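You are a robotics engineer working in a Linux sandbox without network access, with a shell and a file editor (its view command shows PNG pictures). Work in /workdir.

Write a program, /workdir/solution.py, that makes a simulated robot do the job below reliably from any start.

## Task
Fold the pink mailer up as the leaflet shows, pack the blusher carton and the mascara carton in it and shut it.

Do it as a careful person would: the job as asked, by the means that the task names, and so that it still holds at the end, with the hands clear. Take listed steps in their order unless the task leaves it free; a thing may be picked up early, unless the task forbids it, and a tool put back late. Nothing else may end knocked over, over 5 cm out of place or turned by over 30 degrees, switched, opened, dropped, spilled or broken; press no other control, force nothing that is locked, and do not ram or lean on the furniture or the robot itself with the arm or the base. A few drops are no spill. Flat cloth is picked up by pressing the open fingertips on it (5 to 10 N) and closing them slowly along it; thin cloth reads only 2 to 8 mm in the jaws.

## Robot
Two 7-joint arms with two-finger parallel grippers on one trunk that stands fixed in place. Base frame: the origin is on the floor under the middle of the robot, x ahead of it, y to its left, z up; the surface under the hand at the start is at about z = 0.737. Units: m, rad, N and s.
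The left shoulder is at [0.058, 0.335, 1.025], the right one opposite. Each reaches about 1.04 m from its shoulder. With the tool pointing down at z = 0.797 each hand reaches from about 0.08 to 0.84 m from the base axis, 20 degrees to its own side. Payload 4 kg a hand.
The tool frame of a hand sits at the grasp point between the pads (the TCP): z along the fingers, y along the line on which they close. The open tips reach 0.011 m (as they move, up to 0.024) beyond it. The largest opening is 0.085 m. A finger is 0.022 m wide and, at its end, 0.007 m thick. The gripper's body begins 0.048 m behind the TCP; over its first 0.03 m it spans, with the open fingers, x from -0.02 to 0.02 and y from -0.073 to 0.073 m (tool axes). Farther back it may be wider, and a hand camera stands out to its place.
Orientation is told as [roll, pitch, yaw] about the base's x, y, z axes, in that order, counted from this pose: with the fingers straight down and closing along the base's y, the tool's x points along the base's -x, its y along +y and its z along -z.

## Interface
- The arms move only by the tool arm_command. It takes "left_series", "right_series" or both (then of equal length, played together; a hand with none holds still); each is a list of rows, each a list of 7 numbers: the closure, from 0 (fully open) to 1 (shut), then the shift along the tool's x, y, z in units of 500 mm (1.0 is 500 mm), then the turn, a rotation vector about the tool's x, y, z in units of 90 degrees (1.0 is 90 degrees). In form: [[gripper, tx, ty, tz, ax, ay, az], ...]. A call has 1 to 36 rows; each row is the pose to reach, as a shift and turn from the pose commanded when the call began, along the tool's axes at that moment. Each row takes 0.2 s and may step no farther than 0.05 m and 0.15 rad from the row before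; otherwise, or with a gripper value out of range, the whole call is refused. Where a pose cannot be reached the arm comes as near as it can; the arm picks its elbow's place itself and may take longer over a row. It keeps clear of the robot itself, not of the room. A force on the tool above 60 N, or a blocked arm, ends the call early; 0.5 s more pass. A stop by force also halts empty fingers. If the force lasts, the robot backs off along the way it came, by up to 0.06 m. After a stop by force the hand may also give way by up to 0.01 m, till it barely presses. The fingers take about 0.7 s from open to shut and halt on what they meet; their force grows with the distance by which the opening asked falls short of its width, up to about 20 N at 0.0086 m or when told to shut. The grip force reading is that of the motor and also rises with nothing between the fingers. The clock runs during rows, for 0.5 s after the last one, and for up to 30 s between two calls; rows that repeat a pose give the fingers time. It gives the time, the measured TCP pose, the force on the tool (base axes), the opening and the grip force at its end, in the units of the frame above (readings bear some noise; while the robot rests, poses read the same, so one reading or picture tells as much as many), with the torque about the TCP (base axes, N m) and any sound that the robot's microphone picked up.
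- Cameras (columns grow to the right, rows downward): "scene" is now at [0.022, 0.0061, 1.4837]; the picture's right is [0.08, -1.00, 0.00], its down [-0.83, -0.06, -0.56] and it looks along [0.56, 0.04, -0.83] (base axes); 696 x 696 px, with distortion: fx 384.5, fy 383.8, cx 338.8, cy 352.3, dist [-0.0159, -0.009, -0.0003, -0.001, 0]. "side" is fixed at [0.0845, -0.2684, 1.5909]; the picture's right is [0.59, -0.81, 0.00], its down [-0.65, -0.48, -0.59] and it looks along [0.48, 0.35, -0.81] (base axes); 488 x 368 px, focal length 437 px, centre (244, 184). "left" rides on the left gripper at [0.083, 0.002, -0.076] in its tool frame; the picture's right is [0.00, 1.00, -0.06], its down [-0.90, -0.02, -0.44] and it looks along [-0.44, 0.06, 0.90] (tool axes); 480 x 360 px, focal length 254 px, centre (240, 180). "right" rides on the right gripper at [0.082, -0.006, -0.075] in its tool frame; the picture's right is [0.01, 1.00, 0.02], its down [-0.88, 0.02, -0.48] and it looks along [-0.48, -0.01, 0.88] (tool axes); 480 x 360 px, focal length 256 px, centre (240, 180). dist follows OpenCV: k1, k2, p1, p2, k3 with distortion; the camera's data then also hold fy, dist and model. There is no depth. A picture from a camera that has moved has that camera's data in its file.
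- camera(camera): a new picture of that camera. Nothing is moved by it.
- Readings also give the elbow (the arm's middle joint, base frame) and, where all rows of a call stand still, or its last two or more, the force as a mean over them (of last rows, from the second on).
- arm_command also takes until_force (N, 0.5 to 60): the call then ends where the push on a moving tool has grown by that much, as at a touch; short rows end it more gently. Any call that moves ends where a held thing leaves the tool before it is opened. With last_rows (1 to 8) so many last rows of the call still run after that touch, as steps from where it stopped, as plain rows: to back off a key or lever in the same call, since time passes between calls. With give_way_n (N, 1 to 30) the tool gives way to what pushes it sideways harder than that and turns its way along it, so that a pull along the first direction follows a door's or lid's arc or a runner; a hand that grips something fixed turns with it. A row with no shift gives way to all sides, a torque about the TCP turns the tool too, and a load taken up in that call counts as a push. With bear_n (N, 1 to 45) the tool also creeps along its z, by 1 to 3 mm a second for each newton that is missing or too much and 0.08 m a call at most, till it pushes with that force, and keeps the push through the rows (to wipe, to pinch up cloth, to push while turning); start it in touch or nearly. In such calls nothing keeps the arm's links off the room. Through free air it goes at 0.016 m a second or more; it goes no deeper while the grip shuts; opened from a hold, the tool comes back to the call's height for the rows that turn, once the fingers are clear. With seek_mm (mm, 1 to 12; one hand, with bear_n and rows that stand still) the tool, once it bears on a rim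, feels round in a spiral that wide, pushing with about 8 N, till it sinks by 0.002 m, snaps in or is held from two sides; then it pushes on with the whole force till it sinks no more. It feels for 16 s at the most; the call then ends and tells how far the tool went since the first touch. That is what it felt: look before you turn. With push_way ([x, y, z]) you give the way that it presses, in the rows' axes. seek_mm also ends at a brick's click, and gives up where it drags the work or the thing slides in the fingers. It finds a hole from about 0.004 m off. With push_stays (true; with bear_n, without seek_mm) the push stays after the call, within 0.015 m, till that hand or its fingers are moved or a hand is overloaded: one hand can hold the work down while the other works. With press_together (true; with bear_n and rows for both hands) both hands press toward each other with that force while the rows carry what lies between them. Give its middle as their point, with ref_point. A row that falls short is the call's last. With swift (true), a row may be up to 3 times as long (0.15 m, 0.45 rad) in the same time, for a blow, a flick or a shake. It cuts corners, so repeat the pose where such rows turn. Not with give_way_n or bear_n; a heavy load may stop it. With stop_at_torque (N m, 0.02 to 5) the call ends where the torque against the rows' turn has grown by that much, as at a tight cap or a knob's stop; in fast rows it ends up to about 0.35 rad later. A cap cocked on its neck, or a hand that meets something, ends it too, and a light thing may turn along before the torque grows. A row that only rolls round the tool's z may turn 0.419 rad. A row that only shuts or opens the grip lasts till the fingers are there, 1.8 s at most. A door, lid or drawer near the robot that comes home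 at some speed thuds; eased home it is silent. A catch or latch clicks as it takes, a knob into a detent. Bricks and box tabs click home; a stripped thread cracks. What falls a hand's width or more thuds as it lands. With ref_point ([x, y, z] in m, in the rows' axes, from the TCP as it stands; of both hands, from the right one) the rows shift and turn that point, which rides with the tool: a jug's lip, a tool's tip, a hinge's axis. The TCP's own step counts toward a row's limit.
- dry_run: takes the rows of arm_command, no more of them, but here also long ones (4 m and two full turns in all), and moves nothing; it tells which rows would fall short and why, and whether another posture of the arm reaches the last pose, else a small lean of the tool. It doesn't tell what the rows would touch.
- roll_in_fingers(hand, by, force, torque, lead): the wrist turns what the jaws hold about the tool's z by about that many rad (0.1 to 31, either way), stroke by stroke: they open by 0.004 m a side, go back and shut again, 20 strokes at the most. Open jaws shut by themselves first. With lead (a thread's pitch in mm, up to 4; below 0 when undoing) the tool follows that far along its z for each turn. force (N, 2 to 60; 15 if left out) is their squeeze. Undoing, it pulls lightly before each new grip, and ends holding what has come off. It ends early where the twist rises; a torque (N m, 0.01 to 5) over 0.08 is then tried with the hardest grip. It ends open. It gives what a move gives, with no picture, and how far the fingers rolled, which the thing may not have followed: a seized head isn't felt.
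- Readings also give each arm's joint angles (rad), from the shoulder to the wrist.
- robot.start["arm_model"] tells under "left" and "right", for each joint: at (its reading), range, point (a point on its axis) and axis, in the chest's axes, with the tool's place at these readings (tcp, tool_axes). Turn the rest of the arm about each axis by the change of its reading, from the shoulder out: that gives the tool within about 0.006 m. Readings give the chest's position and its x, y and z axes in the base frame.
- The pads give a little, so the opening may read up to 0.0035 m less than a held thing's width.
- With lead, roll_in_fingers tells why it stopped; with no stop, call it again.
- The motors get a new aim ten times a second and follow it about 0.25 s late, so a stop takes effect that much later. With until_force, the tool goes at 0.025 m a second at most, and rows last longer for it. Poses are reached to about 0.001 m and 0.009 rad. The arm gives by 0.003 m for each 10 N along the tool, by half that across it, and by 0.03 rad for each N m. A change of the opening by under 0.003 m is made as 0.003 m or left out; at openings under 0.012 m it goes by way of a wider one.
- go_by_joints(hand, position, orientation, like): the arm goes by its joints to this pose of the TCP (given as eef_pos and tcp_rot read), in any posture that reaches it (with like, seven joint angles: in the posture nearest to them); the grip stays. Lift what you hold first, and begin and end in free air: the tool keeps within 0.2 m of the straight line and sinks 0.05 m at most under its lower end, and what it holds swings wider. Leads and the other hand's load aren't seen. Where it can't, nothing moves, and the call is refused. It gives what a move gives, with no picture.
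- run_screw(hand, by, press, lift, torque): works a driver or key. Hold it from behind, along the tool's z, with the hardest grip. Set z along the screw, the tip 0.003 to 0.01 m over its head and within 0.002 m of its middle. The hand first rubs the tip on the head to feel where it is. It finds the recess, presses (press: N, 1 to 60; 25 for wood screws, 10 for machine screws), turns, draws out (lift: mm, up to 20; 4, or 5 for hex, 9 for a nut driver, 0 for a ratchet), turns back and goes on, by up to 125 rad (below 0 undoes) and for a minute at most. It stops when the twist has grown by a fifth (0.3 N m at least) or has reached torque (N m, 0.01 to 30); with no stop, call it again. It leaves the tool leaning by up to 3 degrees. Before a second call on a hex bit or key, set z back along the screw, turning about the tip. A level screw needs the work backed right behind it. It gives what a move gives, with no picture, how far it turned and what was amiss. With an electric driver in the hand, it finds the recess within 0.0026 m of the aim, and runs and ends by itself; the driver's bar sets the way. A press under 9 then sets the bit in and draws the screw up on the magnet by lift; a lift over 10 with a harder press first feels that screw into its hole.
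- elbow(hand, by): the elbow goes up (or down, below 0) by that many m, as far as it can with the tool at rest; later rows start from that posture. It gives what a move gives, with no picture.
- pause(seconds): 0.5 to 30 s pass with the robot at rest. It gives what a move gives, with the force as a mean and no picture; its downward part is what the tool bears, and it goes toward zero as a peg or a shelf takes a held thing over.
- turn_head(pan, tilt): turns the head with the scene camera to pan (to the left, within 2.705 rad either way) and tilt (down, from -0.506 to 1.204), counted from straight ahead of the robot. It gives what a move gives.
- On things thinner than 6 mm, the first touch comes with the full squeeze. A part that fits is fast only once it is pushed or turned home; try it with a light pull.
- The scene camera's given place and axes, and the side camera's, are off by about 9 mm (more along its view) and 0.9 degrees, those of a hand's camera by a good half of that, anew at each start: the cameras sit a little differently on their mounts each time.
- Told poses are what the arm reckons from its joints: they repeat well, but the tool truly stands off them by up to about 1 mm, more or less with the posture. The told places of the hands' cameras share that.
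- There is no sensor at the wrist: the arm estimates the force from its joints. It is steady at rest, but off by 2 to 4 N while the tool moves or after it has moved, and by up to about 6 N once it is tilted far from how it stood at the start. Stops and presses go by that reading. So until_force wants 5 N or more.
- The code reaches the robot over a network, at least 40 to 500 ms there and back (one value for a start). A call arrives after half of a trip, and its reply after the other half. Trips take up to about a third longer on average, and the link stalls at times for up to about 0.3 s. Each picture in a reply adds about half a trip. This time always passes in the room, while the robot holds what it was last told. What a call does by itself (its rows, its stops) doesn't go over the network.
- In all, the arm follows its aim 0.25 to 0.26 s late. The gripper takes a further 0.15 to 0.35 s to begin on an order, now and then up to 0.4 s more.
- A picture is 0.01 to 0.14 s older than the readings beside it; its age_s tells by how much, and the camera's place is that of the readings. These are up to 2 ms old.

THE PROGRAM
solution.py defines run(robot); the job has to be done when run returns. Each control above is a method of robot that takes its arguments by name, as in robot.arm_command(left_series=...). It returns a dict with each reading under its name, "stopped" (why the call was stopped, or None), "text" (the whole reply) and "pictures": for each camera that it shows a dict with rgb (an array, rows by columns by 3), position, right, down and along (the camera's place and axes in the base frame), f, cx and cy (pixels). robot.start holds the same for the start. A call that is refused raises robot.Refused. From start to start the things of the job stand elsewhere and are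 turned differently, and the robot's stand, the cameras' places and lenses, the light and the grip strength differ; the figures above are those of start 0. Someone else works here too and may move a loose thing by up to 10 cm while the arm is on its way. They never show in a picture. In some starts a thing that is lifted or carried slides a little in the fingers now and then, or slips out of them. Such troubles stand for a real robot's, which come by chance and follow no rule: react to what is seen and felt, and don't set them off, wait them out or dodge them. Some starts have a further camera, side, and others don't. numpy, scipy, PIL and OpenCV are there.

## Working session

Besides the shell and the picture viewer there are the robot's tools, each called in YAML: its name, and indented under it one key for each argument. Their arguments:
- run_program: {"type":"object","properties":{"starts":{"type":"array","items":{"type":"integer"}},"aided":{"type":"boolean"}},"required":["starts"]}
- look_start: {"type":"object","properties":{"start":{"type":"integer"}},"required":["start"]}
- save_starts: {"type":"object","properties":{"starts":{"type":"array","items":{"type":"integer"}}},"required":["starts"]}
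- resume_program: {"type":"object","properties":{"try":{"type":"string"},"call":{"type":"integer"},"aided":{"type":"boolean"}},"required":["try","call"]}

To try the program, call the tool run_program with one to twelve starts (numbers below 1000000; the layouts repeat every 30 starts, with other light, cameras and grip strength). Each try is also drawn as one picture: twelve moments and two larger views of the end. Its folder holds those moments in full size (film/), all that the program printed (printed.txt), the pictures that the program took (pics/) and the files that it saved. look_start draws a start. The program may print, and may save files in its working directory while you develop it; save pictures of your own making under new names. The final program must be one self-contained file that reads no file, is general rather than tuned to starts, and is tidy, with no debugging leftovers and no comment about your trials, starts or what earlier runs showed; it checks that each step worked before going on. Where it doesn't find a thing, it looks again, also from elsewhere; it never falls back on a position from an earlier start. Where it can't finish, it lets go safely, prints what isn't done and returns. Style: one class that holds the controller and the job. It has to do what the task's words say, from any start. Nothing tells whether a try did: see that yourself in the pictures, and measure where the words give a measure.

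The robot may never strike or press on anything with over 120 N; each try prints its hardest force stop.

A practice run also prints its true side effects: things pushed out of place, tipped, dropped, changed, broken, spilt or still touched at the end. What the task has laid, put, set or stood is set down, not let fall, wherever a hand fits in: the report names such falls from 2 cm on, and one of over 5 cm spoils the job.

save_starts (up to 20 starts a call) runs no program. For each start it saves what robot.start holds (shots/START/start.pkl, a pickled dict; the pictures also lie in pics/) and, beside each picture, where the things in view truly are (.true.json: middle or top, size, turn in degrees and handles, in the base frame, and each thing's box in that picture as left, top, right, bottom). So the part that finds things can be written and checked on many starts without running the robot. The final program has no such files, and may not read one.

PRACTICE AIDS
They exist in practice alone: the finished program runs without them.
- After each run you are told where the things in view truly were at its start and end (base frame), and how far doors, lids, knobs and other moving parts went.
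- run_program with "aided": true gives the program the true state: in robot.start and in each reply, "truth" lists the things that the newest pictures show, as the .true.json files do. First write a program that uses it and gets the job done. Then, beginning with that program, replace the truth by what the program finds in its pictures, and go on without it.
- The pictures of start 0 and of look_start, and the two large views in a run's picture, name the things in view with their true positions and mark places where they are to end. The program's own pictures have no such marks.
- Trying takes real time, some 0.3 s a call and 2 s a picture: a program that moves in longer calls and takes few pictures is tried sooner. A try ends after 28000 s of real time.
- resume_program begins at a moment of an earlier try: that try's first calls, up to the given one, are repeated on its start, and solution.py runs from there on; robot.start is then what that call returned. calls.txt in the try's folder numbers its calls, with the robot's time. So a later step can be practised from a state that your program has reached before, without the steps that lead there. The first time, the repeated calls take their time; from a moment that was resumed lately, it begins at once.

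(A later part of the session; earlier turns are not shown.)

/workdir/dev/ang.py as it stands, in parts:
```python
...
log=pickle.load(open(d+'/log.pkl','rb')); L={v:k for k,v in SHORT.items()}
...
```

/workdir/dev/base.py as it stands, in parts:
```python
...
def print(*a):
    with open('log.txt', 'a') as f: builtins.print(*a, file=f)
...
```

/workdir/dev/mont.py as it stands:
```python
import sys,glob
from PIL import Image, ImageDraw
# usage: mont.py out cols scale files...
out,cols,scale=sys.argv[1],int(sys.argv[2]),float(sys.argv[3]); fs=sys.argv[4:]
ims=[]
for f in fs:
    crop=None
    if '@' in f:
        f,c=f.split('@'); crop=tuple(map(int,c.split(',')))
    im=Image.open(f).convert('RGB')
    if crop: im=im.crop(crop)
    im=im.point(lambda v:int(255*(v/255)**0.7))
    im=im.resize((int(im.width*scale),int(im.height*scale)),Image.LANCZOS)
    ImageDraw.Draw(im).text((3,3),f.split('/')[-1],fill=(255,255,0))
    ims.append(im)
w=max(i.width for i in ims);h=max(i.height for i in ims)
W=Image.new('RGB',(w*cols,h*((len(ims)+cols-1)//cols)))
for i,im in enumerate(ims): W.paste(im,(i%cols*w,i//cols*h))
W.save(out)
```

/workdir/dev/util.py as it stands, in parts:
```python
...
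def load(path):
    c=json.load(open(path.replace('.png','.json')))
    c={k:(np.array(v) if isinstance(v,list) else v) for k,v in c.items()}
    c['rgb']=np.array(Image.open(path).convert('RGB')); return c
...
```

```bash
cd /workdir && ls && cat dev/base.py
```

```text
dev
last.sh
pics
runs
shots
solution.py
start0
v
import numpy as np, pickle, json
from scipy.spatial.transform import Rotation as Rot
R0 = np.diag([-1.0, 1.0, -1.0])
HANDS = ('left', 'right')
def rz(d): return Rot.from_euler('z', d, degrees=True).as_matrix()
def ry(d): return Rot.from_euler('y', d, degrees=True).as_matrix()
def rx(d): return Rot.from_euler('x', d, degrees=True).as_matrix()
def V(*a): return np.array(a, float)
def sind(a): return np.sin(np.radians(a))
def cosd(a): return np.cos(np.radians(a))
np.set_printoptions(precision=1, suppress=True, linewidth=200)
SHORT = {'front wall':'F','back wall':'B','lid':'LID','tuck flap':'T','left lid wing':'lW','right lid wing':'rW','left front ear':'lFE','right front ear':'rFE','left back ear':'lBE','right back ear':'rBE','left outer wall':'lO','left wall top':'lT','left inner wall':'lI','right outer wall':'rO','right wall top':'rT','right inner wall':'rI'}
import builtins
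def print(*a):
    with open('log.txt', 'a') as f: builtins.print(*a, file=f)
def reach(gap):
    """mm by which the tips stand beyond the TCP."""
    return 11 + np.sqrt(57.5**2 - (gap / 2 - 5.5)**2) - 44.0

class Halt(Exception): pass
class Base:
    """Poses: (tip position in mm in the work frame, rotation in the work frame, gap in mm)."""
    def __init__(self, robot):
        self.robot = robot
        self.r = robot.start
        self.truth = {}
        self.cmd = {}
        self.gap = {}
        self.n = 0
        self.log = []
        self.O = np.zeros(3); self.M = np.eye(3)
        self.take(robot.start); self.n = 0
        if 'left_eef_pos' not in self.r: self.call('pause', seconds=0.5)
        for h in HANDS:
            self.sync(h)
            self.gap[h] = float(np.clip(self.r[h + '_gripper_width'] * 1000, 0, 85))
            if self.gap[h] < 4: self.gap[h] = 0.0
    def call(self, name, **k):
        return self.take(getattr(self.robot, name)(**k))
    def take(self, r):
        self.n += 1
        if 'left_eef_pos' in r: self.r = r
        self.fresh = set()
        for t in r.get('truth') or []:
            self.truth[t['name']] = t; self.fresh.add(t['name'])
        self.log.append({k: v for k, v in r.items() if k != 'pictures'})
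        return r
    def save(self):
        pickle.dump(self.log, open('log.pkl', 'wb'))
    def frame_truth(self, z=None):
        m = self.truth['pink mailer']
        self.O = V(m['centre'][0], m['centre'][1], m['foot_top_z'][0]) * 1000
        if z is not None: self.O[2] = z
        self.M = rz(m['yaw'] + 90)
    def tcp(self, h):
        return V(*self.r[h + '_eef_pos']) * 1000, Rot.from_euler('xyz', self.r[h + '_tcp_rot']).as_matrix() @ R0
    def sync(self, *hs):
        for h in hs: self.cmd[h] = self.tcp(h)
    def local(self, p, R, gap):
        return self.M.T @ (p + R[:, 2] * reach(gap) - self.O), self.M.T @ R, gap
    def at(self, h): return self.local(*self.tcp(h), self.r[h + '_gripper_width'] * 1000)
    def aim(self, h): return self.local(*self.cmd[h], self.gap[h])
    def force(self, h): return self.M.T @ V(*self.r[h + '_force'])
    def go(self, step=30, turn=7, dry=False, opts={}, **paths):
        paths = {h: ([w] if isinstance(w, tuple) else list(w)) for h, w in paths.items()}
        K = max(len(w) for w in paths.values())
        rows = {h: [] for h in paths}
        last = {h: self.aim(h) for h in paths}
        for k in range(K):
            nxt = {h: w[min(k, len(w) - 1)] for h, w in paths.items()}
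            n = 1
            for h in paths:
                a = Rot.from_matrix(last[h][1].T @ nxt[h][1]).magnitude()
                d = np.linalg.norm(V(*nxt[h][0]) - last[h][0])
                n = max(n, int(np.ceil(d / step - 1e-6)), int(np.ceil(np.degrees(a) / turn - 1e-6)), int(np.ceil(abs(nxt[h][2] - last[h][2]) / 20)))
            for h in paths:
                p0, Ra, g0 = last[h]; p1, Rb, g1 = nxt[h]; p1 = V(*p1)
                w = Rot.from_matrix(Ra.T @ Rb).as_rotvec()
                for i in range(1, n + 1):
                    s = i / n
                    R = self.M @ Ra @ Rot.from_rotvec(w * s).as_matrix(); g = g0 + (g1 - g0) * s
                    rows[h].append((self.O + self.M @ (p0 + (p1 - p0) * s) - R[:, 2] * reach(g), R, g))
                last[h] = (p1, Rb, g1)
        N = len(next(iter(rows.values())))
        for i in range(0, N, 36):
            a = {}
            for h in paths:
                p0, Ra = self.cmd[h]
                a[h + '_series'] = [[float(np.clip(1 - g / 85, 0, 1))] + [float(x) for x in np.r_[Ra.T @ (p - p0) / 500, Rot.from_matrix(Ra.T @ R).as_rotvec() / (np.pi / 2)]] for p, R, g in rows[h][i:i + 36]]
            if dry:
                return self.call('dry_run', **a)
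            r = self.call('arm_command', **a, **opts)
            for h in paths:
                p, R, g = rows[h][min(i + 35, N - 1)]
                self.cmd[h] = (p, R); self.gap[h] = g
            extra = [l for l in r['text'].split('\n') if not l.startswith(('t:', 'left_', 'right_', 'chest', 'head', 'left joints', 'right joints', 'stops so far'))]
            if extra: print('   !', self.n, extra)
            if r['stopped']:
                self.sync(*paths)
                if 'left the tool' in r['stopped']: return self.go(**{h: w[-1] for h, w in paths.items()})
                if not opts: self.say('STOP'); raise Halt()
                return r
        return r
    def state(self):
        now = {v: self.truth['pink mailer ' + k]['now'] for k, v in SHORT.items() if 'pink mailer ' + k in self.fresh}
        shown = self.__dict__.setdefault('shown', {})
        new = {k: a for k, a in now.items() if abs(a - shown.get(k, 0)) > 1.5}; shown.update(new)
        s = ' '.join(f'{k}={a:.0f}' for k, a in new.items())
        if 'pink mailer' in self.fresh:
            m = self.truth['pink mailer']
            s += f" | box {self.M.T @ (V(*m['centre']) * 1000 - self.O)} y{m['yaw'] + 90 - np.degrees(np.arctan2(self.M[1, 0], self.M[0, 0])):.0f} t{m['tilt']}"
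        return s
    def say(self, tag='', hands=HANDS):
        print(f'#{self.n} {tag}', *[f"{h[0].upper()}{self.at(h)[0]} f{self.force(h)}" for h in hands], self.state())
    def pic(self, *cams):
        for c in cams:
            try: r = self.call('camera', camera=c)
            except self.robot.Refused: return None
        return r['pictures'][c]

def run(robot):
    b = Base(robot)
    try: main(b)
    except Halt: b.pic('scene')
    finally: b.save()
def put(P, R, gap, feat=(0,0,0)):
    return (V(*P) - R @ V(*feat), R, gap)
def low(pose):
    p,R,g=pose
    return min((p+R@V(x,y,0))[2] for x in (-11,11) for y in (-g/2-7.3,g/2+7.3))
def onto(pose,z=0.0):
    return (pose[0]+V(0,0,z-low(pose)),pose[1],pose[2])
def ang(b,k):
    return b.truth['pink mailer '+{v:k for k,v in SHORT.items()}[k]]['now']
def tool(out=0, back=0, spin=0, yaw=0): return rz(yaw) @ ry(back) @ rx(-out) @ rz(spin) @ R0
FL = np.diag([1.0, -1.0, 1.0])
def mir(h, w):
    if h == 'left': return w
    if isinstance(w, tuple): return (FL @ V(*w[0]), FL @ w[1] @ FL, w[2])
    return [mir(h, x) for x in w]
def other(h): return 'left' if h == 'right' else 'right'
def mv(b, h, w, **k): return b.go(**{h: mir(h, w)}, **k)
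def mv2(b, h, w, w2, **k): return b.go(**{h: mir(h, w), other(h): mir(other(h), w2)}, **k)
def up(w, *d): return (V(*w[0]) + (V(*d) if len(d) == 3 else V(0, 0, d[0])), w[1], w[2])
def gp(w, g): return (w[0], w[1], g)

def grip(w, g): return (V(*w[0]) + w[1][:, 2] * (reach(g) - reach(w[2])), w[1], g)

def unload(b, *hs):
    b.go(**{h: up(b.aim(h), 20) for h in hs}); b.sync(*hs)
```

```bash
cd /workdir && cat dev/s1.py dev/e10.py; cat last.sh
```

```text
def lidpt(B,L,r,v,n=0):
    return V(51.5+62.5*cosd(B)+r*cosd(B+L)-n*sind(B+L), v, 1.5+62.5*sind(B)+r*sind(B+L)+n*cosd(B+L))
def backwall(b,h):
    g=85; c1=(11,-g/2,0); c2=(-11,-g/2,0)   # inner (rising) and outer corner of the far finger's pad
    hold=((-34,50,-5),tool(0,-12),85)
    E=V(207,84,0); N=V(cosd(19.6),sind(19.6),0)
    R1=tool(0,3,90,14)
    w=onto(put(E+7*N,R1,g,c1),-0.5)
    mv2(b,h,up(w,60),up(hold,70)); b.sync(*HANDS)
    mv2(b,h,up(w,12),up(hold,22)); mv2(b,h,w,hold,step=5); b.say('down')
    mv(b,h,onto(put(E-8*N,R1,g,c1),-0.5),step=4)
    path=[onto(put(E-8*N,tool(a,3+a/10,90,14),g,c1),0) for a in (8,16,24,30)]
    mv(b,h,path,turn=8.4); b.say('roll',[h])
    v=100; r=87.5; path=[]
    for B,L,pre,e in ((6,4,6,9),(12,8,6,9),(19,11,5,9),(33,12,4,9),(48,12,3,9),(63,12,2,9),(75,12,0,9),(84,12,0,10)):
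        yaw=np.degrees(np.arctan(0.355*cosd(B+L)))+3
        path.append(put(lidpt(B,L,r,v,-1.5)-V(pre,0,e),tool(30,6,90,yaw),g,c2))
    mv(b,h,path,step=12); b.say('up',[h])
    R=tool(30,0,90)
    mv(b,h,put(lidpt(86,8,56,102,-2),R,g,(0,-g/2,0)),step=10); b.say('deep',[h])
    mv(b,h,[put(lidpt(86,6,56,102,-2),R,g,(0,-g/2,0)) for g in (75,65,55,45,35,25,15,15)]); b.say('fork',[h])
    mv(b,h,[(lidpt(88,2,56,102),R,0)]*3); b.say('pinch',[h])
    for B in (110,125,135,145,152,158):
        mv(b,h,[(lidpt(B,90-B,56,102),R,0)],step=6); b.say(B,[h])
    b.pic('scene')
    b.call('pause',seconds=20); b.say('held')
    mv(b,h,[(lidpt(B,90-B,56,102),R,0) for B in (145,135,120,105)],step=8)
    w=(lidpt(100,-20,56,102),R,80)
    mv(b,h,[w,w,up(w,0,40,70)],step=15); b.say('free',[])
    mv(b,other(h),up(hold,120))
def frontwall(b,h):
    hold=((27,32,-5),tool(30,-4),0)
    g=85
    c1=(11,g/2,0)
    v=16
    R1=tool(0,-3,90,5)
    w=onto(put((-121,v,0),R1,g,c1),-0.5)
    mv2(b,h,[((-70,100,180),R1,g),up(w,50),up(w,12)],[up(hold,-15,70,160),up(hold,0,15,70),up(hold,22)]); mv2(b,h,w,hold,step=5); b.say('down')
    mv(b,h,onto(put((-106,v,0),R1,g,c1),-0.5),step=4); b.say('pre',[h])
    mv(b,h,[onto(put((-106,v,0),tool(a,-3-a/10,90,5),g,c1),0) for a in (8,16,24,28)],turn=8.4); b.say('roll',[h])
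    v+=19
    R=tool(28,-6,90,-4); path=[]
    for a,pre,e in ((12,8,9),(25,8,9),(40,8,9),(55,7,9),(70,6,10)):
        w=put((-51.5-62.5*cosd(a)-1.5*sind(a)+pre,v,1.5+62.5*sind(a)-1.5*cosd(a)-e),R,g,(-11,g/2,0))
        path.append(w)
    mv(b,h,path,step=8)
    mv(b,h,[grip(w,20)]*2); b.say('closed',[h])
    def Q(a): return put((-51.5-50*cosd(a)-1.5*sind(a),v,1.5+50*sind(a)-1.5*cosd(a)),R,20,(-11,10,0))
    mv(b,h,[Q(a) for a in (115,130,140,150,159)],step=8); b.say('over')
    b.call('pause',seconds=20); b.say('held',[h])
    mv(b,h,[Q(a) for a in (148,135,120,105,90)]+[up(Q(80),-5,0,30),up(Q(80),-10,20,60)],step=14); b.say('free',[])
def ear(b,h,s,wall=82,top=152,wait=2):
    """s=+1 back, -1 front"""
    R=tool(45,-4 if s>0 else 8)
    def P(f,r=33,w=16):
        rad=V(s*cosd(wall),0,sind(wall)); inw=V(-s*sind(wall),0,cosd(wall))
        d=V(0,cosd(f),0)+inw*sind(f); n=V(0,sind(f),0)-inw*cosd(f)
        q=V(s*51.5,84.7,1.5)+rad*(w-2)+d*r+n*1.5
        k=max(-n@R@V(x,y,0) for x in (-11,11) for y in (-7.3,7.3))
        return (V(*(q+n*k)[:2],17),R,0)
    mv(b,h,[((s*70,165,85),R,0),((s*95,155,35),R,0),((s*95,122,19),R,0)],step=25)
    b.say('behind',[h])
    mv(b,h,[P(f,37-4*np.clip(f/90,0,1)) for f in list(range(0,140,15))+[top]],step=12); b.say('top',[h])
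    b.call('pause',seconds=wait)
    mv(b,h,[P(f) for f in (140,120,100,80,60)]+[up(P(60),0,30,70)],step=20); b.say('ear',[])

def sidept(O,I,r,u,n=0):
    e=lambda a: V(0,cosd(a),sind(a))
    return V(u,88,1.5)+63.5*e(O)+6.2*e(O+max(I/2,I-13))+r*e(O+I)+n*e(O+I+90)
def sidelift(b,h):
    g=85; c1=(11,g/2,0); c2=(-11,g/2,0); u=13
    R1=tool(3,0,0,5)
    w=onto(put((u,228,0),R1,g,c1),-0.5)
    mv(b,h,[up(w,90),up(w,10)]); mv(b,h,w,step=5); b.say('down')
    mv(b,h,onto(put((u,212,0),R1,g,c1),-0.5),step=4); b.say('pre',[h])
    mv(b,h,[onto(put((u,212,0),tool(3+a/10,a,0,5),g,c1),0) for a in (8,16,24,28)],turn=8.4); b.say('roll',[h])
    u+=19; path=[]
    for O,I,pre,e,a in ((2,8,8,9,28),(5,15,7,9,28),(8,28,6,9,28),(10,42,5,9,28),(12,55,3,9,22),(13,68,1,10,14)):
        w=put(sidept(O,I,62.3,u,-1.5)-V(0,pre,e),tool(6,a,0,-4*a/28),g,c2)
        path.append(w)
    mv(b,h,path,step=10); b.say('lift',[h])
    sideup(b,h)
def sideup(b,h):
    Q=lambda O,I,lean,g,a=0: put(sidept(O,I,51,21,-1.5),tool(lean,a),g,(0,g/2,0))
    path=[Q(O,I,lean,85,a) for O,I,lean,a in ((20,76,8,7),(35,78,12,0),(50,78,15,0))]; w=path[-1]
    mv(b,h,path,step=10); b.say('up',[h])
    mv(b,h,[grip(w,28)]*2); b.say('closed',[h])
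    mv(b,h,[Q(O,I,lean,28) for O,I,lean in ((80,82,20),(90,85,24),(92,98,24),(92,112,24))],step=8); b.say('over',[h])
    mv(b,h,[Q(85,90,24,28),Q(70,75,24,28),Q(55,60,24,28),up(Q(48,55,24,28),0,10,30)],step=20); b.say('free',[h])
def sideroll(b,h):
    lead=lambda v,w,g: put((0,v,w),tool(30,0),g,(0,-g/2,0))
    mv(b,h,[lead(150,130,60),lead(145,88,60)],step=20)
    mv(b,h,[lead(v,w,60) for v,w in ((110,92),(75,85),(50,72))],step=10); b.say('in',[h])
    mv(b,h,[lead(50,72,g) for g in (56,52,48,44,40) for _ in (0,1)]); b.say('gap',[h])
    tr=lambda lean,e,g,v=91: put((0,v,65),tool(lean,0),g,(0,max(g,9)/2,-e))
    mv(b,h,[tr(a,15,40) for a in (22,15,7,0)],turn=4); b.say('upright',[h])
    for gs in ((36,32,28),(24,20,16)):
        mv(b,h,[tr(0,15+(40-g)*0.7,g) for g in gs for _ in (0,1)]); b.say(gs,[h])
    mv(b,h,[tr(0,32,0,89.5)]*3); b.say('shut',[h]); print(b.r[h+'_gripper_width'],b.r[h+'_gripper_force'])
    b.pic(h)
    mv(b,h,[tr(0,32,26)]*3); b.say('open',[h])
    mv(b,h,tr(0,48,26),step=6); mv(b,h,[tr(0,50,0,89.5)]*3); b.say('shut',[h]); print(b.r[h+'_gripper_width'],b.r[h+'_gripper_force'])
    mv(b,h,[((0,85,20),tool(),85)]*3); b.say('open',[h])
    b.pic(h)
def look(b):
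    b.pic('scene'); b.frame_truth(b.O[2])
def straddle(b,h):
    hold=((10,85,-4),tool(0,-3),85)
    mv(b,h,[up(hold,100),up(hold,20)]); mv(b,h,hold,step=5)
def away(b,h):
    p,R,g=mir(h,b.aim(h))
    mv(b,h,[(p-R[:,2]*(100-p[2])/-R[2,2] if p[2]<100 else p,R,g),((-30,150,115),tool(30,0),g)])
def main(b):
    b.frame_truth()
    backwall(b,'right'); look(b)
    frontwall(b,'left'); look(b)
    if min(ang(b,'F'),ang(b,'B'))<60: return
    ear(b,'left',-1,88); ear(b,'left',1,88); away(b,'right'); look(b)
    straddle(b,'left')
    ear(b,'right',-1,88); ear(b,'right',1,88); look(b)
    sidelift(b,'right'); look(b)
    sideroll(b,'right'); look(b)
for d in $(ls -d runs/* | tail -${1:-1}); do echo $d; cat $d/log.txt; tail -5 $d/printed.txt; ls $d/pics | grep png | grep -v ^000 | tr '\n' ' '; done; date
```

```bash
cd /workdir && cat runs/021_start18/log.txt; ls runs/021_start18 runs/021_start18/pics; cat dev/model.py
```

```text
#3 down L[-33.3  49.5   4.7] f[-2.7  2.5 18.8] R[169.4 -86.4   2.7] f[ 0.1 -0.7  0.6]  | box [0. 0. 1.] y0 t0
#5 roll R[159.5 -83.   12. ] f[ 7.8 -0.8 -0.3] B=3 LID=3 rW=-2 | box [-1. -1.  1.] y0 t0
#6 up R[  8.7 -89.5 151.5] f[ 3.5 -1.1  2. ] B=85 LID=9 rW=5 | box [ 0. -1.  1.] y0 t0
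#7 deep R[  11.4 -101.6  120. ] f[ 3.4 -0.5  3.2] LID=6 rW=3 | box [ 0. -1.  1.] y0 t0
#8 fork R[  48.8 -101.8  119.8] f[ 1.6 -0.3  0.2]  | box [ 0. -1.  2.] y0 t0
#9 pinch R[  54.3 -101.9  119.9] f[ 4.7 -3.1  0.1] LID=4 rW=0 | box [ 0. -1.  2.] y0 t0
#10 110 R[  34.4 -102.5  117.9] f[ 6.9 -2.2  2. ] B=102 LID=-10 | box [-1. -1.  1.] y0 t0
#11 125 R[  19.2 -102.6  112.6] f[ 4.6 -2.1  8.4] B=117 LID=-24 | box [-1. -1.  1.] y0 t0
#12 135 R[   9.  -102.5  105.3] f[ 2.6 -1.5  8.6] B=129 LID=-38 | box [-1. -1.  1.] y0 t0
#13 145 R[   1.8 -102.5   98. ] f[ 2.  -1.8 12.9] B=139 LID=-47 lBE=-6 rBE=-6 | box [-1. -1.  1.] y0 t0
#14 152 R[  -1.2 -102.6   93.8] f[ 3.  -3.6 19.9] B=143 LID=-52 lBE=-17 rBE=-17 | box [-1. -1.  1.] y0 t0
#15 158 R[  -2.7 -102.3   90.3] f[ 2.1 -2.2 23.9] B=147 LID=-57 lBE=-28 rBE=-28 | box [-1. -1.  1.] y0 t0
#17 held L[-33.7  49.1   4.7] f[-3.8  2.7 19.2] R[  -3.8 -102.3   87.8] f[ 2.6 -2.3 17.9] B=150 LID=-60 lBE=-40 rBE=-40 | box [-1. -1.  1.] y0 t0
#19 free B=86 LID=-28 lBE=-21 | box [ 0. -1.  1.] y0 t0
#23 down L[-79.7  30.4   1.9] f[ 0.2 -0.3 -0.3] R[ 27.3 -31.7   4.2] f[-0.1 -3.3 24.6] rBE=-21 | box [0. 0. 1.] y0 t0
#24 pre L[-69.8  31.6   2.1] f[-7.4  2.2  2.2]  | box [2.  0.1 1. ] y0 t0
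#25 roll L[-67.2  30.5   9.5] f[-4.4  1.1 -1.5] F=8 | box [3.  0.1 1. ] y-1 t0
#27 closed L[-27.8  17.   47.8] f[-3.5  0.7  1.2] F=105 B=84 | box [4.  0.1 1. ] y-1 t0
#28 over L[ 3.  21.8 35.1] f[-5.9 -1.  12.1] R[ 31.3 -30.5   4.1] f[ 6.5  0.4 21.9] F=143 lFE=-17 rFE=-17 | box [5.9 2.2 1. ] y-3 t0
#29 held L[ 3.9 22.1 33. ] f[-3.7 -2.9  8. ] F=147 lFE=-28 rFE=-28 | box [5.9 2.2 1. ] y-3 t0
#30 free F=88 lFE=-13 rFE=-13 | box [5.9 2.2 1. ] y-3 t0
#32 behind L[-95.2 122.   18.7] f[-0.5 -1.8 -3.8]  | box [0. 0. 1.] y0 t0
#33 top L[-25.   61.6  17.8] f[-0.  -2.9 -3.4] F=84 lFE=147 | box [0. 0. 1.] y0 t0
#35 ear F=82 lFE=82 | box [0. 0. 1.] y0 t0
#36 behind L[ 94.6 121.6  19.4] f[-0.8 -3.2 -3.4]  | box [0. 0. 1.] y0 t0
#37 top L[25.  61.3 17.2] f[-2.1 -2.2 -2.4] B=80 lBE=147 | box [0. 0. 1.] y0 t0
#39 ear B=79 lBE=82 | box [0. 0. 1.] y0 t0
#44 behind R[ -94.8 -122.4   18.6] f[ 2.9 -0.8 -1. ]  | box [0. 0. 1.] y0 t0
#45 top R[-25.  -62.2  17.4] f[ 3.7 -1.3  2.9] rFE=149 | box [1.  0.1 1. ] y0 t0
#47 ear rFE=84 | box [1.  0.1 1. ] y0 t0
#48 behind R[  95.4 -121.9   19.5] f[ 0.1 -0.5  1.8]  | box [1.  0.1 1. ] y0 t0
#49 top R[ 25.4 -62.7  16.4] f[ 1.  -0.8  1.3] rBE=144 | box [1.  0.1 1. ] y0 t0
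#51 ear rBE=81 | box [1.  0.1 1. ] y0 t0
#54 down L[10.  84.1  2.9] f[-0.9  1.3 15. ] R[  27.9 -187.4    2.5] f[-0.5  0.6  3.5]  | box [0. 0. 1.] y0 t0
#55 pre R[  28.8 -175.7    1.9] f[ 0.9 -7.3  2.9]  | box [-0.1  1.   1. ] y0 t0
#56 roll R[  29.1 -174.4    9.2] f[-0.2 -5.8  2.3] B=75 rO=2 rT=2 rI=2 | box [-0.2  2.   1. ] y0 t0
#57 lift R[  21.2 -121.    80. ] f[-1.9 -0.3  0.1] rO=15 rT=49 rI=14 | box [-0.1  1.   1. ] y0 t0
#58 up R[ 21.8 -55.3 107.6] f[ 1.  -2.6  1.4] LID=-29 rT=68 rI=12 | box [-0.1  1.   1. ] y0 t0
#59 closed R[ 21.7 -52.6  95.4] f[ 1.8 -2.1  1.7] rO=62 rT=74 | box [-0.1  1.   1. ] y0 t0
#60 over R[ 21.6 -20.5  50.2] f[1.2 0.7 3.9] rFE=88 rBE=88 rO=86 rT=57 rI=70 | box [-0.1  1.   1. ] y0 t0
#61 free R[  21.4 -118.7  140.3] f[1.6 1.2 0.7] rBE=81 rT=41 rI=35 | box [-0.1  1.   1. ] y0 t0
#64 in R[  0.6 -76.4  56.8] f[ 2.9 -1.4  2.6] rFE=86 rBE=85 rO=76 rT=56 rI=45 | box [0. 0. 1.] y0 t0
#65 gap R[  0.8 -69.   60.9] f[-0.2 -2.2 -1.3] rFE=91 rBE=93 rO=91 rT=49 rI=43 | box [0. 0. 3.] y0 t1
#66 upright R[  0.7 -71.8  49.9] f[ 1.9 -1.1  1.4] rFE=89 rBE=89 rO=87 rT=67 rI=55 | box [0. 0. 1.] y0 t0
#67 (36, 32, 28) R[  0.9 -77.3  42.4] f[-0.3  0.9  3.4] rI=76 | box [0. 0. 1.] y0 t0
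#68 (24, 20, 16) R[  1.2 -81.4  37. ] f[-1.8  1.7 12.7] rO=89 rT=62 rI=103 | box [0. 0. 1.] y0 t0
#69 shut R[  0.9 -84.9  35.2] f[-0.7  1.4  9.2] rI=118 | box [0. 0. 1.] y0 t0
0.0091 31.4
#71 open R[ -0.1 -78.6  32.8] f[0.2 0.9 1. ] rT=58 rI=98 | box [0. 0. 1.] y0 t0
#73 shut R[  0.7 -86.5  14.7] f[ 0.1 -0.7  0.7] B=77 rT=61 rI=119 | box [ 0.2 -2.   1. ] y0 t0
0.0091 35.6
#74 open R[  0.6 -85.8  19.2] f[0.9 1.7 2.5] rO=87 rT=55 rI=86 | box [ 0.2 -2.   1. ] y0 t0
runs/021_start18:
calls.txt
film
film.png
log.pkl
log.txt
pics
printed.txt
solution.py

runs/021_start18/pics:
000_left.json
000_left.png
000_right.json
000_right.png
000_scene.json
000_scene.png
000_side.json
000_side.png
020_scene.json
020_scene.png
027_scene.json
027_scene.png
040_scene.json
040_scene.png
053_scene.json
053_scene.png
067_scene.json
067_scene.png
079_scene.json
079_scene.png
088_right.json
088_right.png
094_right.json
094_right.png
095_scene.json
095_scene.png
import numpy as np
from scipy.spatial.transform import Rotation as Rot
def sym(h): return h+[(u,-v) for u,v in h[::-1]]
P={}
P['base']=(None,None,None,sym([(-51.5,88),(51.5,88)]))
P['F']=('base',(-51.5,0),(0,1),sym([(-51.5,84.7),(-114,84.7),(-114,11),(-108.5,9.5),(-104.5,5.5),(-103,0.1)]))
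P['B']=('base',(51.5,0),(0,-1),sym([(51.5,84.7),(114,84.7)]))
P['LID']=('B',(114,0),(0,-1),sym([(114,77),(213.5,77)]))
P['T']=('LID',(213.5,0),(0,-1),sym([(213.5,72.5),(252,72.5),(261,70),(268,63),(271,54)]))
for s,c in ((1,'l'),(-1,'r')):
    m=lambda pts:[(u,s*v) for u,v in pts]
    ear=[(55,84.7),(55,127),(59,131),(97,131),(110.5,108),(112,84.7)]
    P[c+'FE']=('F',(0,s*84.7),(s,0),m([(-u,v) for u,v in ear]))
    P[c+'BE']=('B',(0,s*84.7),(s,0),m(ear))
    P[c+'W']=('LID',(0,s*77),(s,0),m([(116,77),(118,87),(122.5,97),(129,106),(139,116),(150,124.5),(161,131),(190.5,131),(209.5,77)]))
    P[c+'O']=('base',(0,s*88),(s,0),m([(-53,88),(53,88),(53,151.5),(-53,151.5)]))
    P[c+'T']=(c+'O',(0,s*151.5),(s,0),m([(-50,151.5),(50,151.5),(50,157.7),(-50,157.7)]))
    P[c+'I']=(c+'T',(0,s*157.7),(s,0),m([(-50,157.7),(50,157.7),(46,220),(9,220),(8,222.5),(-8,222.5),(-9,220),(-46,220)]))
def frames(ang):
    T={}
    for k,(par,piv,ax,poly) in P.items():
        if par is None: T[k]=(np.eye(3),np.zeros(3)); continue
        R=Rot.from_rotvec(np.r_[ax,0]*np.radians(ang.get(k,0))).as_matrix(); p=np.r_[piv,1.5]
        Rp,tp=T[par]; T[k]=(Rp@R, Rp@(p-R@p)+tp)
    return T
def prism(poly,z0,z1):
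    a=np.array([(*p,z0) for p in poly]); b=np.array([(*p,z1) for p in poly]); n=len(poly)
    return [a,b]+[np.array([a[i],a[(i+1)%n],b[(i+1)%n],b[i]]) for i in range(n)]
def box_faces(ang):
    out=[]
    for k,(R,t) in frames(ang).items():
        for i,f in enumerate(prism(P[k][3],0,3)): out.append((f@R.T+t,(230,130,170) if i==0 else (250,190,210) if i==1 else (120,60,80)))
    return out
def gripper_parts(g):
    """convex prisms (y,z outline, half width x) in the tip frame"""
    y=g/2; ext=np.sqrt(57.5**2-(y-5.5)**2); zb=-(44.5+ext)  # spring-link pivot
    a=np.arcsin((y-5.5)/57.5); d=np.radians(40)-a
    cy,cz=30.6+31.5*np.cos(d)+4.1*np.sin(d), zb-6+31.5*np.sin(d)-4.1*np.cos(d)
    parts=[]
    for s in (1,-1):
        m=lambda pts:[(s*a,b) for a,b in pts]
        parts+=[(m([(y,0),(y+7.3,0),(y+8,-37.5),(y,-37.5)]),11),
         (m([(y+7.5,-18),(y+14,-30),(y+31,-50),(y+26,-57),(y+2,-48),(y+2,-37)]),13.5),
         (m([(y+1.5,-42),(y+12,-39),(19,zb-4),(7,zb)]),19.5),
         (m([(y+20,-48),(y+31,-50),(cy+6,cz),(cy,cz-7),(30,zb-12),(30,zb)]),13.5)]
    parts+=[([(-37.5,zb),(-20,zb+13),(20,zb+13),(37.5,zb),(37.5,zb-70),(-37.5,zb-70)],35),([(-45,zb-70),(45,zb-70),(45,zb-280),(-45,zb-280)],43)]
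    out=[[f[:,[2,0,1]] for f in prism(p,-w,w)] for p,w in parts]
    zc=-76-(ext-33)
    out.append([f[:,[2,0,1]] for f in prism([(-15,zc-20),(15,zc-20),(15,zc+5),(-15,zc+5)],70,100)])
    return out
def gripper_faces(pose,col):
    p,R,g=pose
    return [(f@R.T+np.asarray(p),col) for part in gripper_parts(g) for f in part]
def render(faces,az,el,ctr=(30,0,70),S=1.5,W=640,H=520):
    import cv2
    a,e=np.radians([az,el]); fw=np.array([np.cos(a)*np.cos(e),np.sin(a)*np.cos(e),-np.sin(e)]); rt=np.array([np.sin(a),-np.cos(a),0]); dn=np.cross(fw,rt)
    im=np.full((H,W,3),245,np.uint8); Z=np.full((H,W),1e9); X,Y=np.meshgrid(np.arange(W),np.arange(H))
    for f,col in faces:
        q=(f-np.array(ctr))@np.array([rt,dn,fw]).T*S+[W/2,H/2,0]
        n=np.cross(q-q.mean(0),np.roll(q,-1,0)-q.mean(0)).sum(0)
        if np.linalg.norm(n)<1e-6: continue
        n/=np.linalg.norm(n)
        if abs(n[2])<0.02: continue
        m=np.zeros((H,W),np.uint8); pts=(q[:,:2]*16).astype(np.int32); cv2.fillPoly(m,[pts],1,shift=4); cv2.polylines(m,[pts],True,2,shift=4)
        i=np.nonzero(m); z=np.clip((n@q[0]-n[0]*i[1]-n[1]*i[0])/n[2],q[:,2].min(),q[:,2].max())
        k=z<Z[i]; i=(i[0][k],i[1][k]); Z[i]=z[k]
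        im[i]=np.array(col)*(0.65+0.35*abs(n[2]))*np.where(m[i]==2,0.6,1)[:,None]
    return im
def views(ang,hands,off=(0,0,0),cams=((0,0),(90,0),(25,35)),**k):
    R=Rot.from_euler('z',off[2],degrees=True).as_matrix()
    faces=[(f@R.T+[off[0],off[1],0],c) for f,c in box_faces(ang)]
    for i,h in enumerate(hands):
        if h is not None: faces+=gripper_faces(h,[(120,150,220),(130,200,140)][i])
    return np.hstack([render(faces,a,e,**k) for a,e in cams])
```

View /workdir/start0/pics/000_scene.png

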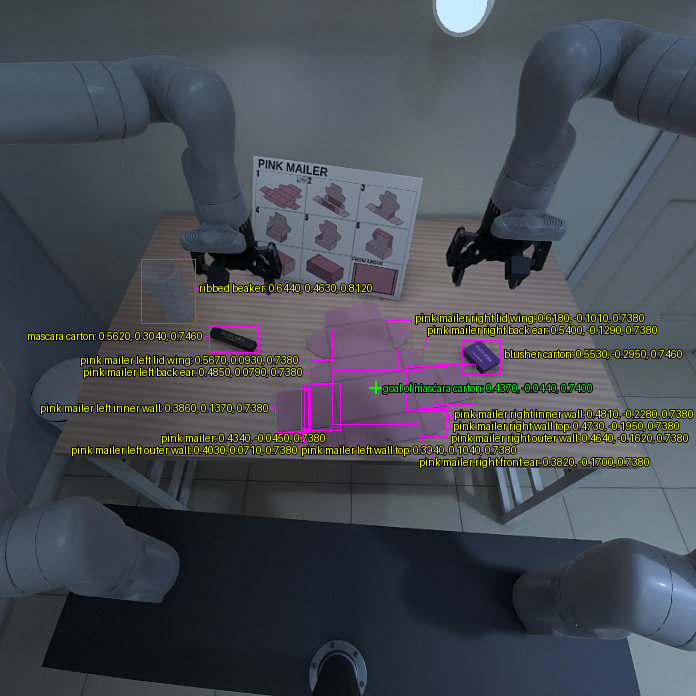

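```bash
cd /workdir && python3 dev/mont.py v/a.png 2 1.5 runs/021_start18/pics/088_right.png runs/021_start18/pics/094_right.png && python3 - <<'E'
import pickle
L=pickle.load(open('runs/021_start18/log.pkl','rb'))
for t in L[-1].get('truth',[]): print(t)
E
ls pics v | head -50; cat dev/view.py dev/ang.py dev/util.py
```

```text
{'name': 'pink mailer', 'centre': [0.406, -0.064, 0.75], 'size': [0.176, 0.103, 0.003], 'yaw': -95.0, 'tilt': 0, 'foot_top_z': [0.749, 0.752]}
{'name': 'blusher carton', 'centre': [0.593, -0.36, 0.757], 'size': [0.074, 0.057, 0.017], 'yaw': -52.0, 'tilt': 0, 'foot_top_z': [0.749, 0.765]}
{'name': 'pink mailer inside', 'top': [0.41, -0.064, 0.752], 'size': [0.132, 0.076], 'yaw': -95.0}
{'name': 'mascara carton', 'centre': [0.501, 0.312, 0.758], 'size': [0.12, 0.024, 0.018], 'yaw': 134.0, 'tilt': 0, 'foot_top_z': [0.749, 0.767]}
{'name': 'pink mailer right outer wall', 'centre': [0.399, -0.153, 0.782], 'moves': 'turns', 'axis': [-1.0, 0.09, 0.0], 'pivot': [0.399, -0.152, 0.75], 'now': 87.4, 'shut_open': [90.0, 0.0]}
{'name': 'pink mailer right inner wall', 'centre': [0.401, -0.129, 0.795], 'handles': [[0.402, -0.113, 0.778]], 'moves': 'turns', 'axis': [-1.0, 0.09, 0.0], 'pivot': [0.399, -0.15, 0.818], 'now': 85.5, 'shut_open': [90.0, 0.0]}
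{'name': 'pink mailer left back ear', 'centre': [0.45, 0.021, 0.785], 'handles': [[0.433, 0.025, 0.784]], 'moves': 'turns', 'axis': [0.21, -0.02, 0.98], 'pivot': [0.472, 0.016, 0.782], 'now': 81.5, 'shut_open': [90.0, 0.0]}
{'name': 'pink mailer right front ear', 'centre': [0.365, -0.146, 0.784], 'handles': [[0.382, -0.148, 0.783]], 'moves': 'turns', 'axis': [-0.17, 0.01, 0.99], 'pivot': [0.342, -0.144, 0.782], 'now': 88.8, 'shut_open': [90.0, 0.0]}
{'name': 'pink mailer right back ear', 'centre': [0.435, -0.152, 0.785], 'handles': [[0.417, -0.151, 0.785]], 'moves': 'turns', 'axis': [-0.21, 0.02, -0.98], 'pivot': [0.457, -0.154, 0.782], 'now': 88.7, 'shut_open': [90.0, 0.0]}
{'name': 'pink mailer right wall top', 'centre': [0.399, -0.152, 0.816], 'moves': 'turns', 'axis': [-1.0, 0.09, 0.0], 'pivot': [0.398, -0.155, 0.813], 'now': 54.8, 'shut_open': [90.0, 0.0]}
{'name': 'pink mailer left outer wall', 'centre': [0.416, 0.056, 0.75], 'moves': 'turns', 'axis': [1.0, -0.09, 0.0], 'pivot': [0.414, 0.024, 0.75], 'now': -0.0, 'shut_open': [90.0, 0.0]}
{'name': 'pink mailer left front ear', 'centre': [0.379, 0.027, 0.784], 'handles': [[0.396, 0.027, 0.783]], 'moves': 'turns', 'axis': [0.17, -0.01, -0.99], 'pivot': [0.357, 0.025, 0.782], 'now': 82.0, 'shut_open': [90.0, 0.0]}
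{'name': 'pink mailer left wall top', 'centre': [0.419, 0.09, 0.75], 'moves': 'turns', 'axis': [1.0, -0.09, 0.0], 'pivot': [0.419, 0.087, 0.75], 'now': 0.1, 'shut_open': [90.0, 0.0]}
{'name': 'pink mailer back wall', 'centre': [0.464, -0.069, 0.781], 'moves': 'turns', 'axis': [-0.09, -1.0, 0.0], 'pivot': [0.457, -0.068, 0.75], 'now': 77.6, 'shut_open': [90.0, 0.0]}
{'name': 'pink mailer front wall', 'centre': [0.35, -0.059, 0.781], 'moves': 'turns', 'axis': [0.09, 1.0, 0.0], 'pivot': [0.355, -0.06, 0.75], 'now': 80.1, 'shut_open': [90.0, 0.0]}
{'name': 'pink mailer left inner wall', 'centre': [0.422, 0.124, 0.75], 'handles': [[0.424, 0.147, 0.751]], 'moves': 'turns', 'axis': [1.0, -0.09, 0.0], 'pivot': [0.42, 0.093, 0.75], 'now': -0.0, 'shut_open': [90.0, 0.0]}
pics:

v:
a.png
b.png
import sys,pickle,glob; sys.path.insert(0,'dev')
from base import *; from model import *; from PIL import Image; import cv2
d=sorted(glob.glob('runs/*'))[-1] if sys.argv[1]=='-' else glob.glob(f'runs/{sys.argv[1]}*')[0]
log=pickle.load(open(d+'/log.pkl','rb')); want=[int(a) for a in sys.argv[2:]]
tr={}; rows=[]
for n,r in enumerate(log):
    for t in r.get('truth') or []: tr[t['name']]=t
    if 'left_eef_pos' in r: rr=r
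    if n in want:
        m=tr['pink mailer']; O=V(*m['centre'][:2],m['foot_top_z'][0])*1000; M=rz(m['yaw']+90)
        a={v:tr['pink mailer '+k]['now'] for k,v in SHORT.items() if 'pink mailer '+k in tr}
        hs=[]
        for h in HANDS:
            R=Rot.from_euler('xyz',rr[h+'_tcp_rot']).as_matrix()@R0; g=rr[h+'_gripper_width']*1000
            hs.append((M.T@(V(*rr[h+'_eef_pos'])*1000+R[:,2]*reach(g)-O),M.T@R,g))
        im=views(a,hs,W=520,H=400,S=1.3,ctr=(40,0,110)); cv2.putText(im,str(n),(5,20),0,0.7,(0,0,0)); rows.append(im)
Image.fromarray(np.vstack(rows)).save('v/a.png')
import sys,pickle,glob; sys.path.insert(0,'dev')
from base import SHORT
d=sorted(glob.glob('runs/*'))[-1] if sys.argv[1]=='-' else glob.glob(f'runs/{sys.argv[1]}*')[0]
log=pickle.load(open(d+'/log.pkl','rb')); L={v:k for k,v in SHORT.items()}
for n,r in enumerate(log):
    if int(sys.argv[2])<=n<=int(sys.argv[3]):
        T={t['name']:t for t in r.get('truth') or []}
        print(n,r.get('t'),*[T.get('pink mailer '+L[k],{}).get('now') for k in sys.argv[4:]],end=' | ')
import numpy as np, json, cv2, pickle, glob
from PIL import Image
def load(path):
    c=json.load(open(path.replace('.png','.json')))
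    c={k:(np.array(v) if isinstance(v,list) else v) for k,v in c.items()}
    c['rgb']=np.array(Image.open(path).convert('RGB')); return c
def project(c,P):
    d=np.asarray(P)-c['position']; z=d@c['along']; x=d@c['right']/z; y=d@c['down']/z
    if 'dist' in c:
        k1,k2,p1,p2,k3=c['dist']; r=x*x+y*y; s=1+k1*r+k2*r*r+k3*r**3
        x,y=x*s+2*p1*x*y+p2*(r+2*x*x), y*s+p1*(r+2*y*y)+2*p2*x*y
    return np.stack([c['cx']+c['f']*x, c['cy']+c.get('fy',c['f'])*y],-1)
```

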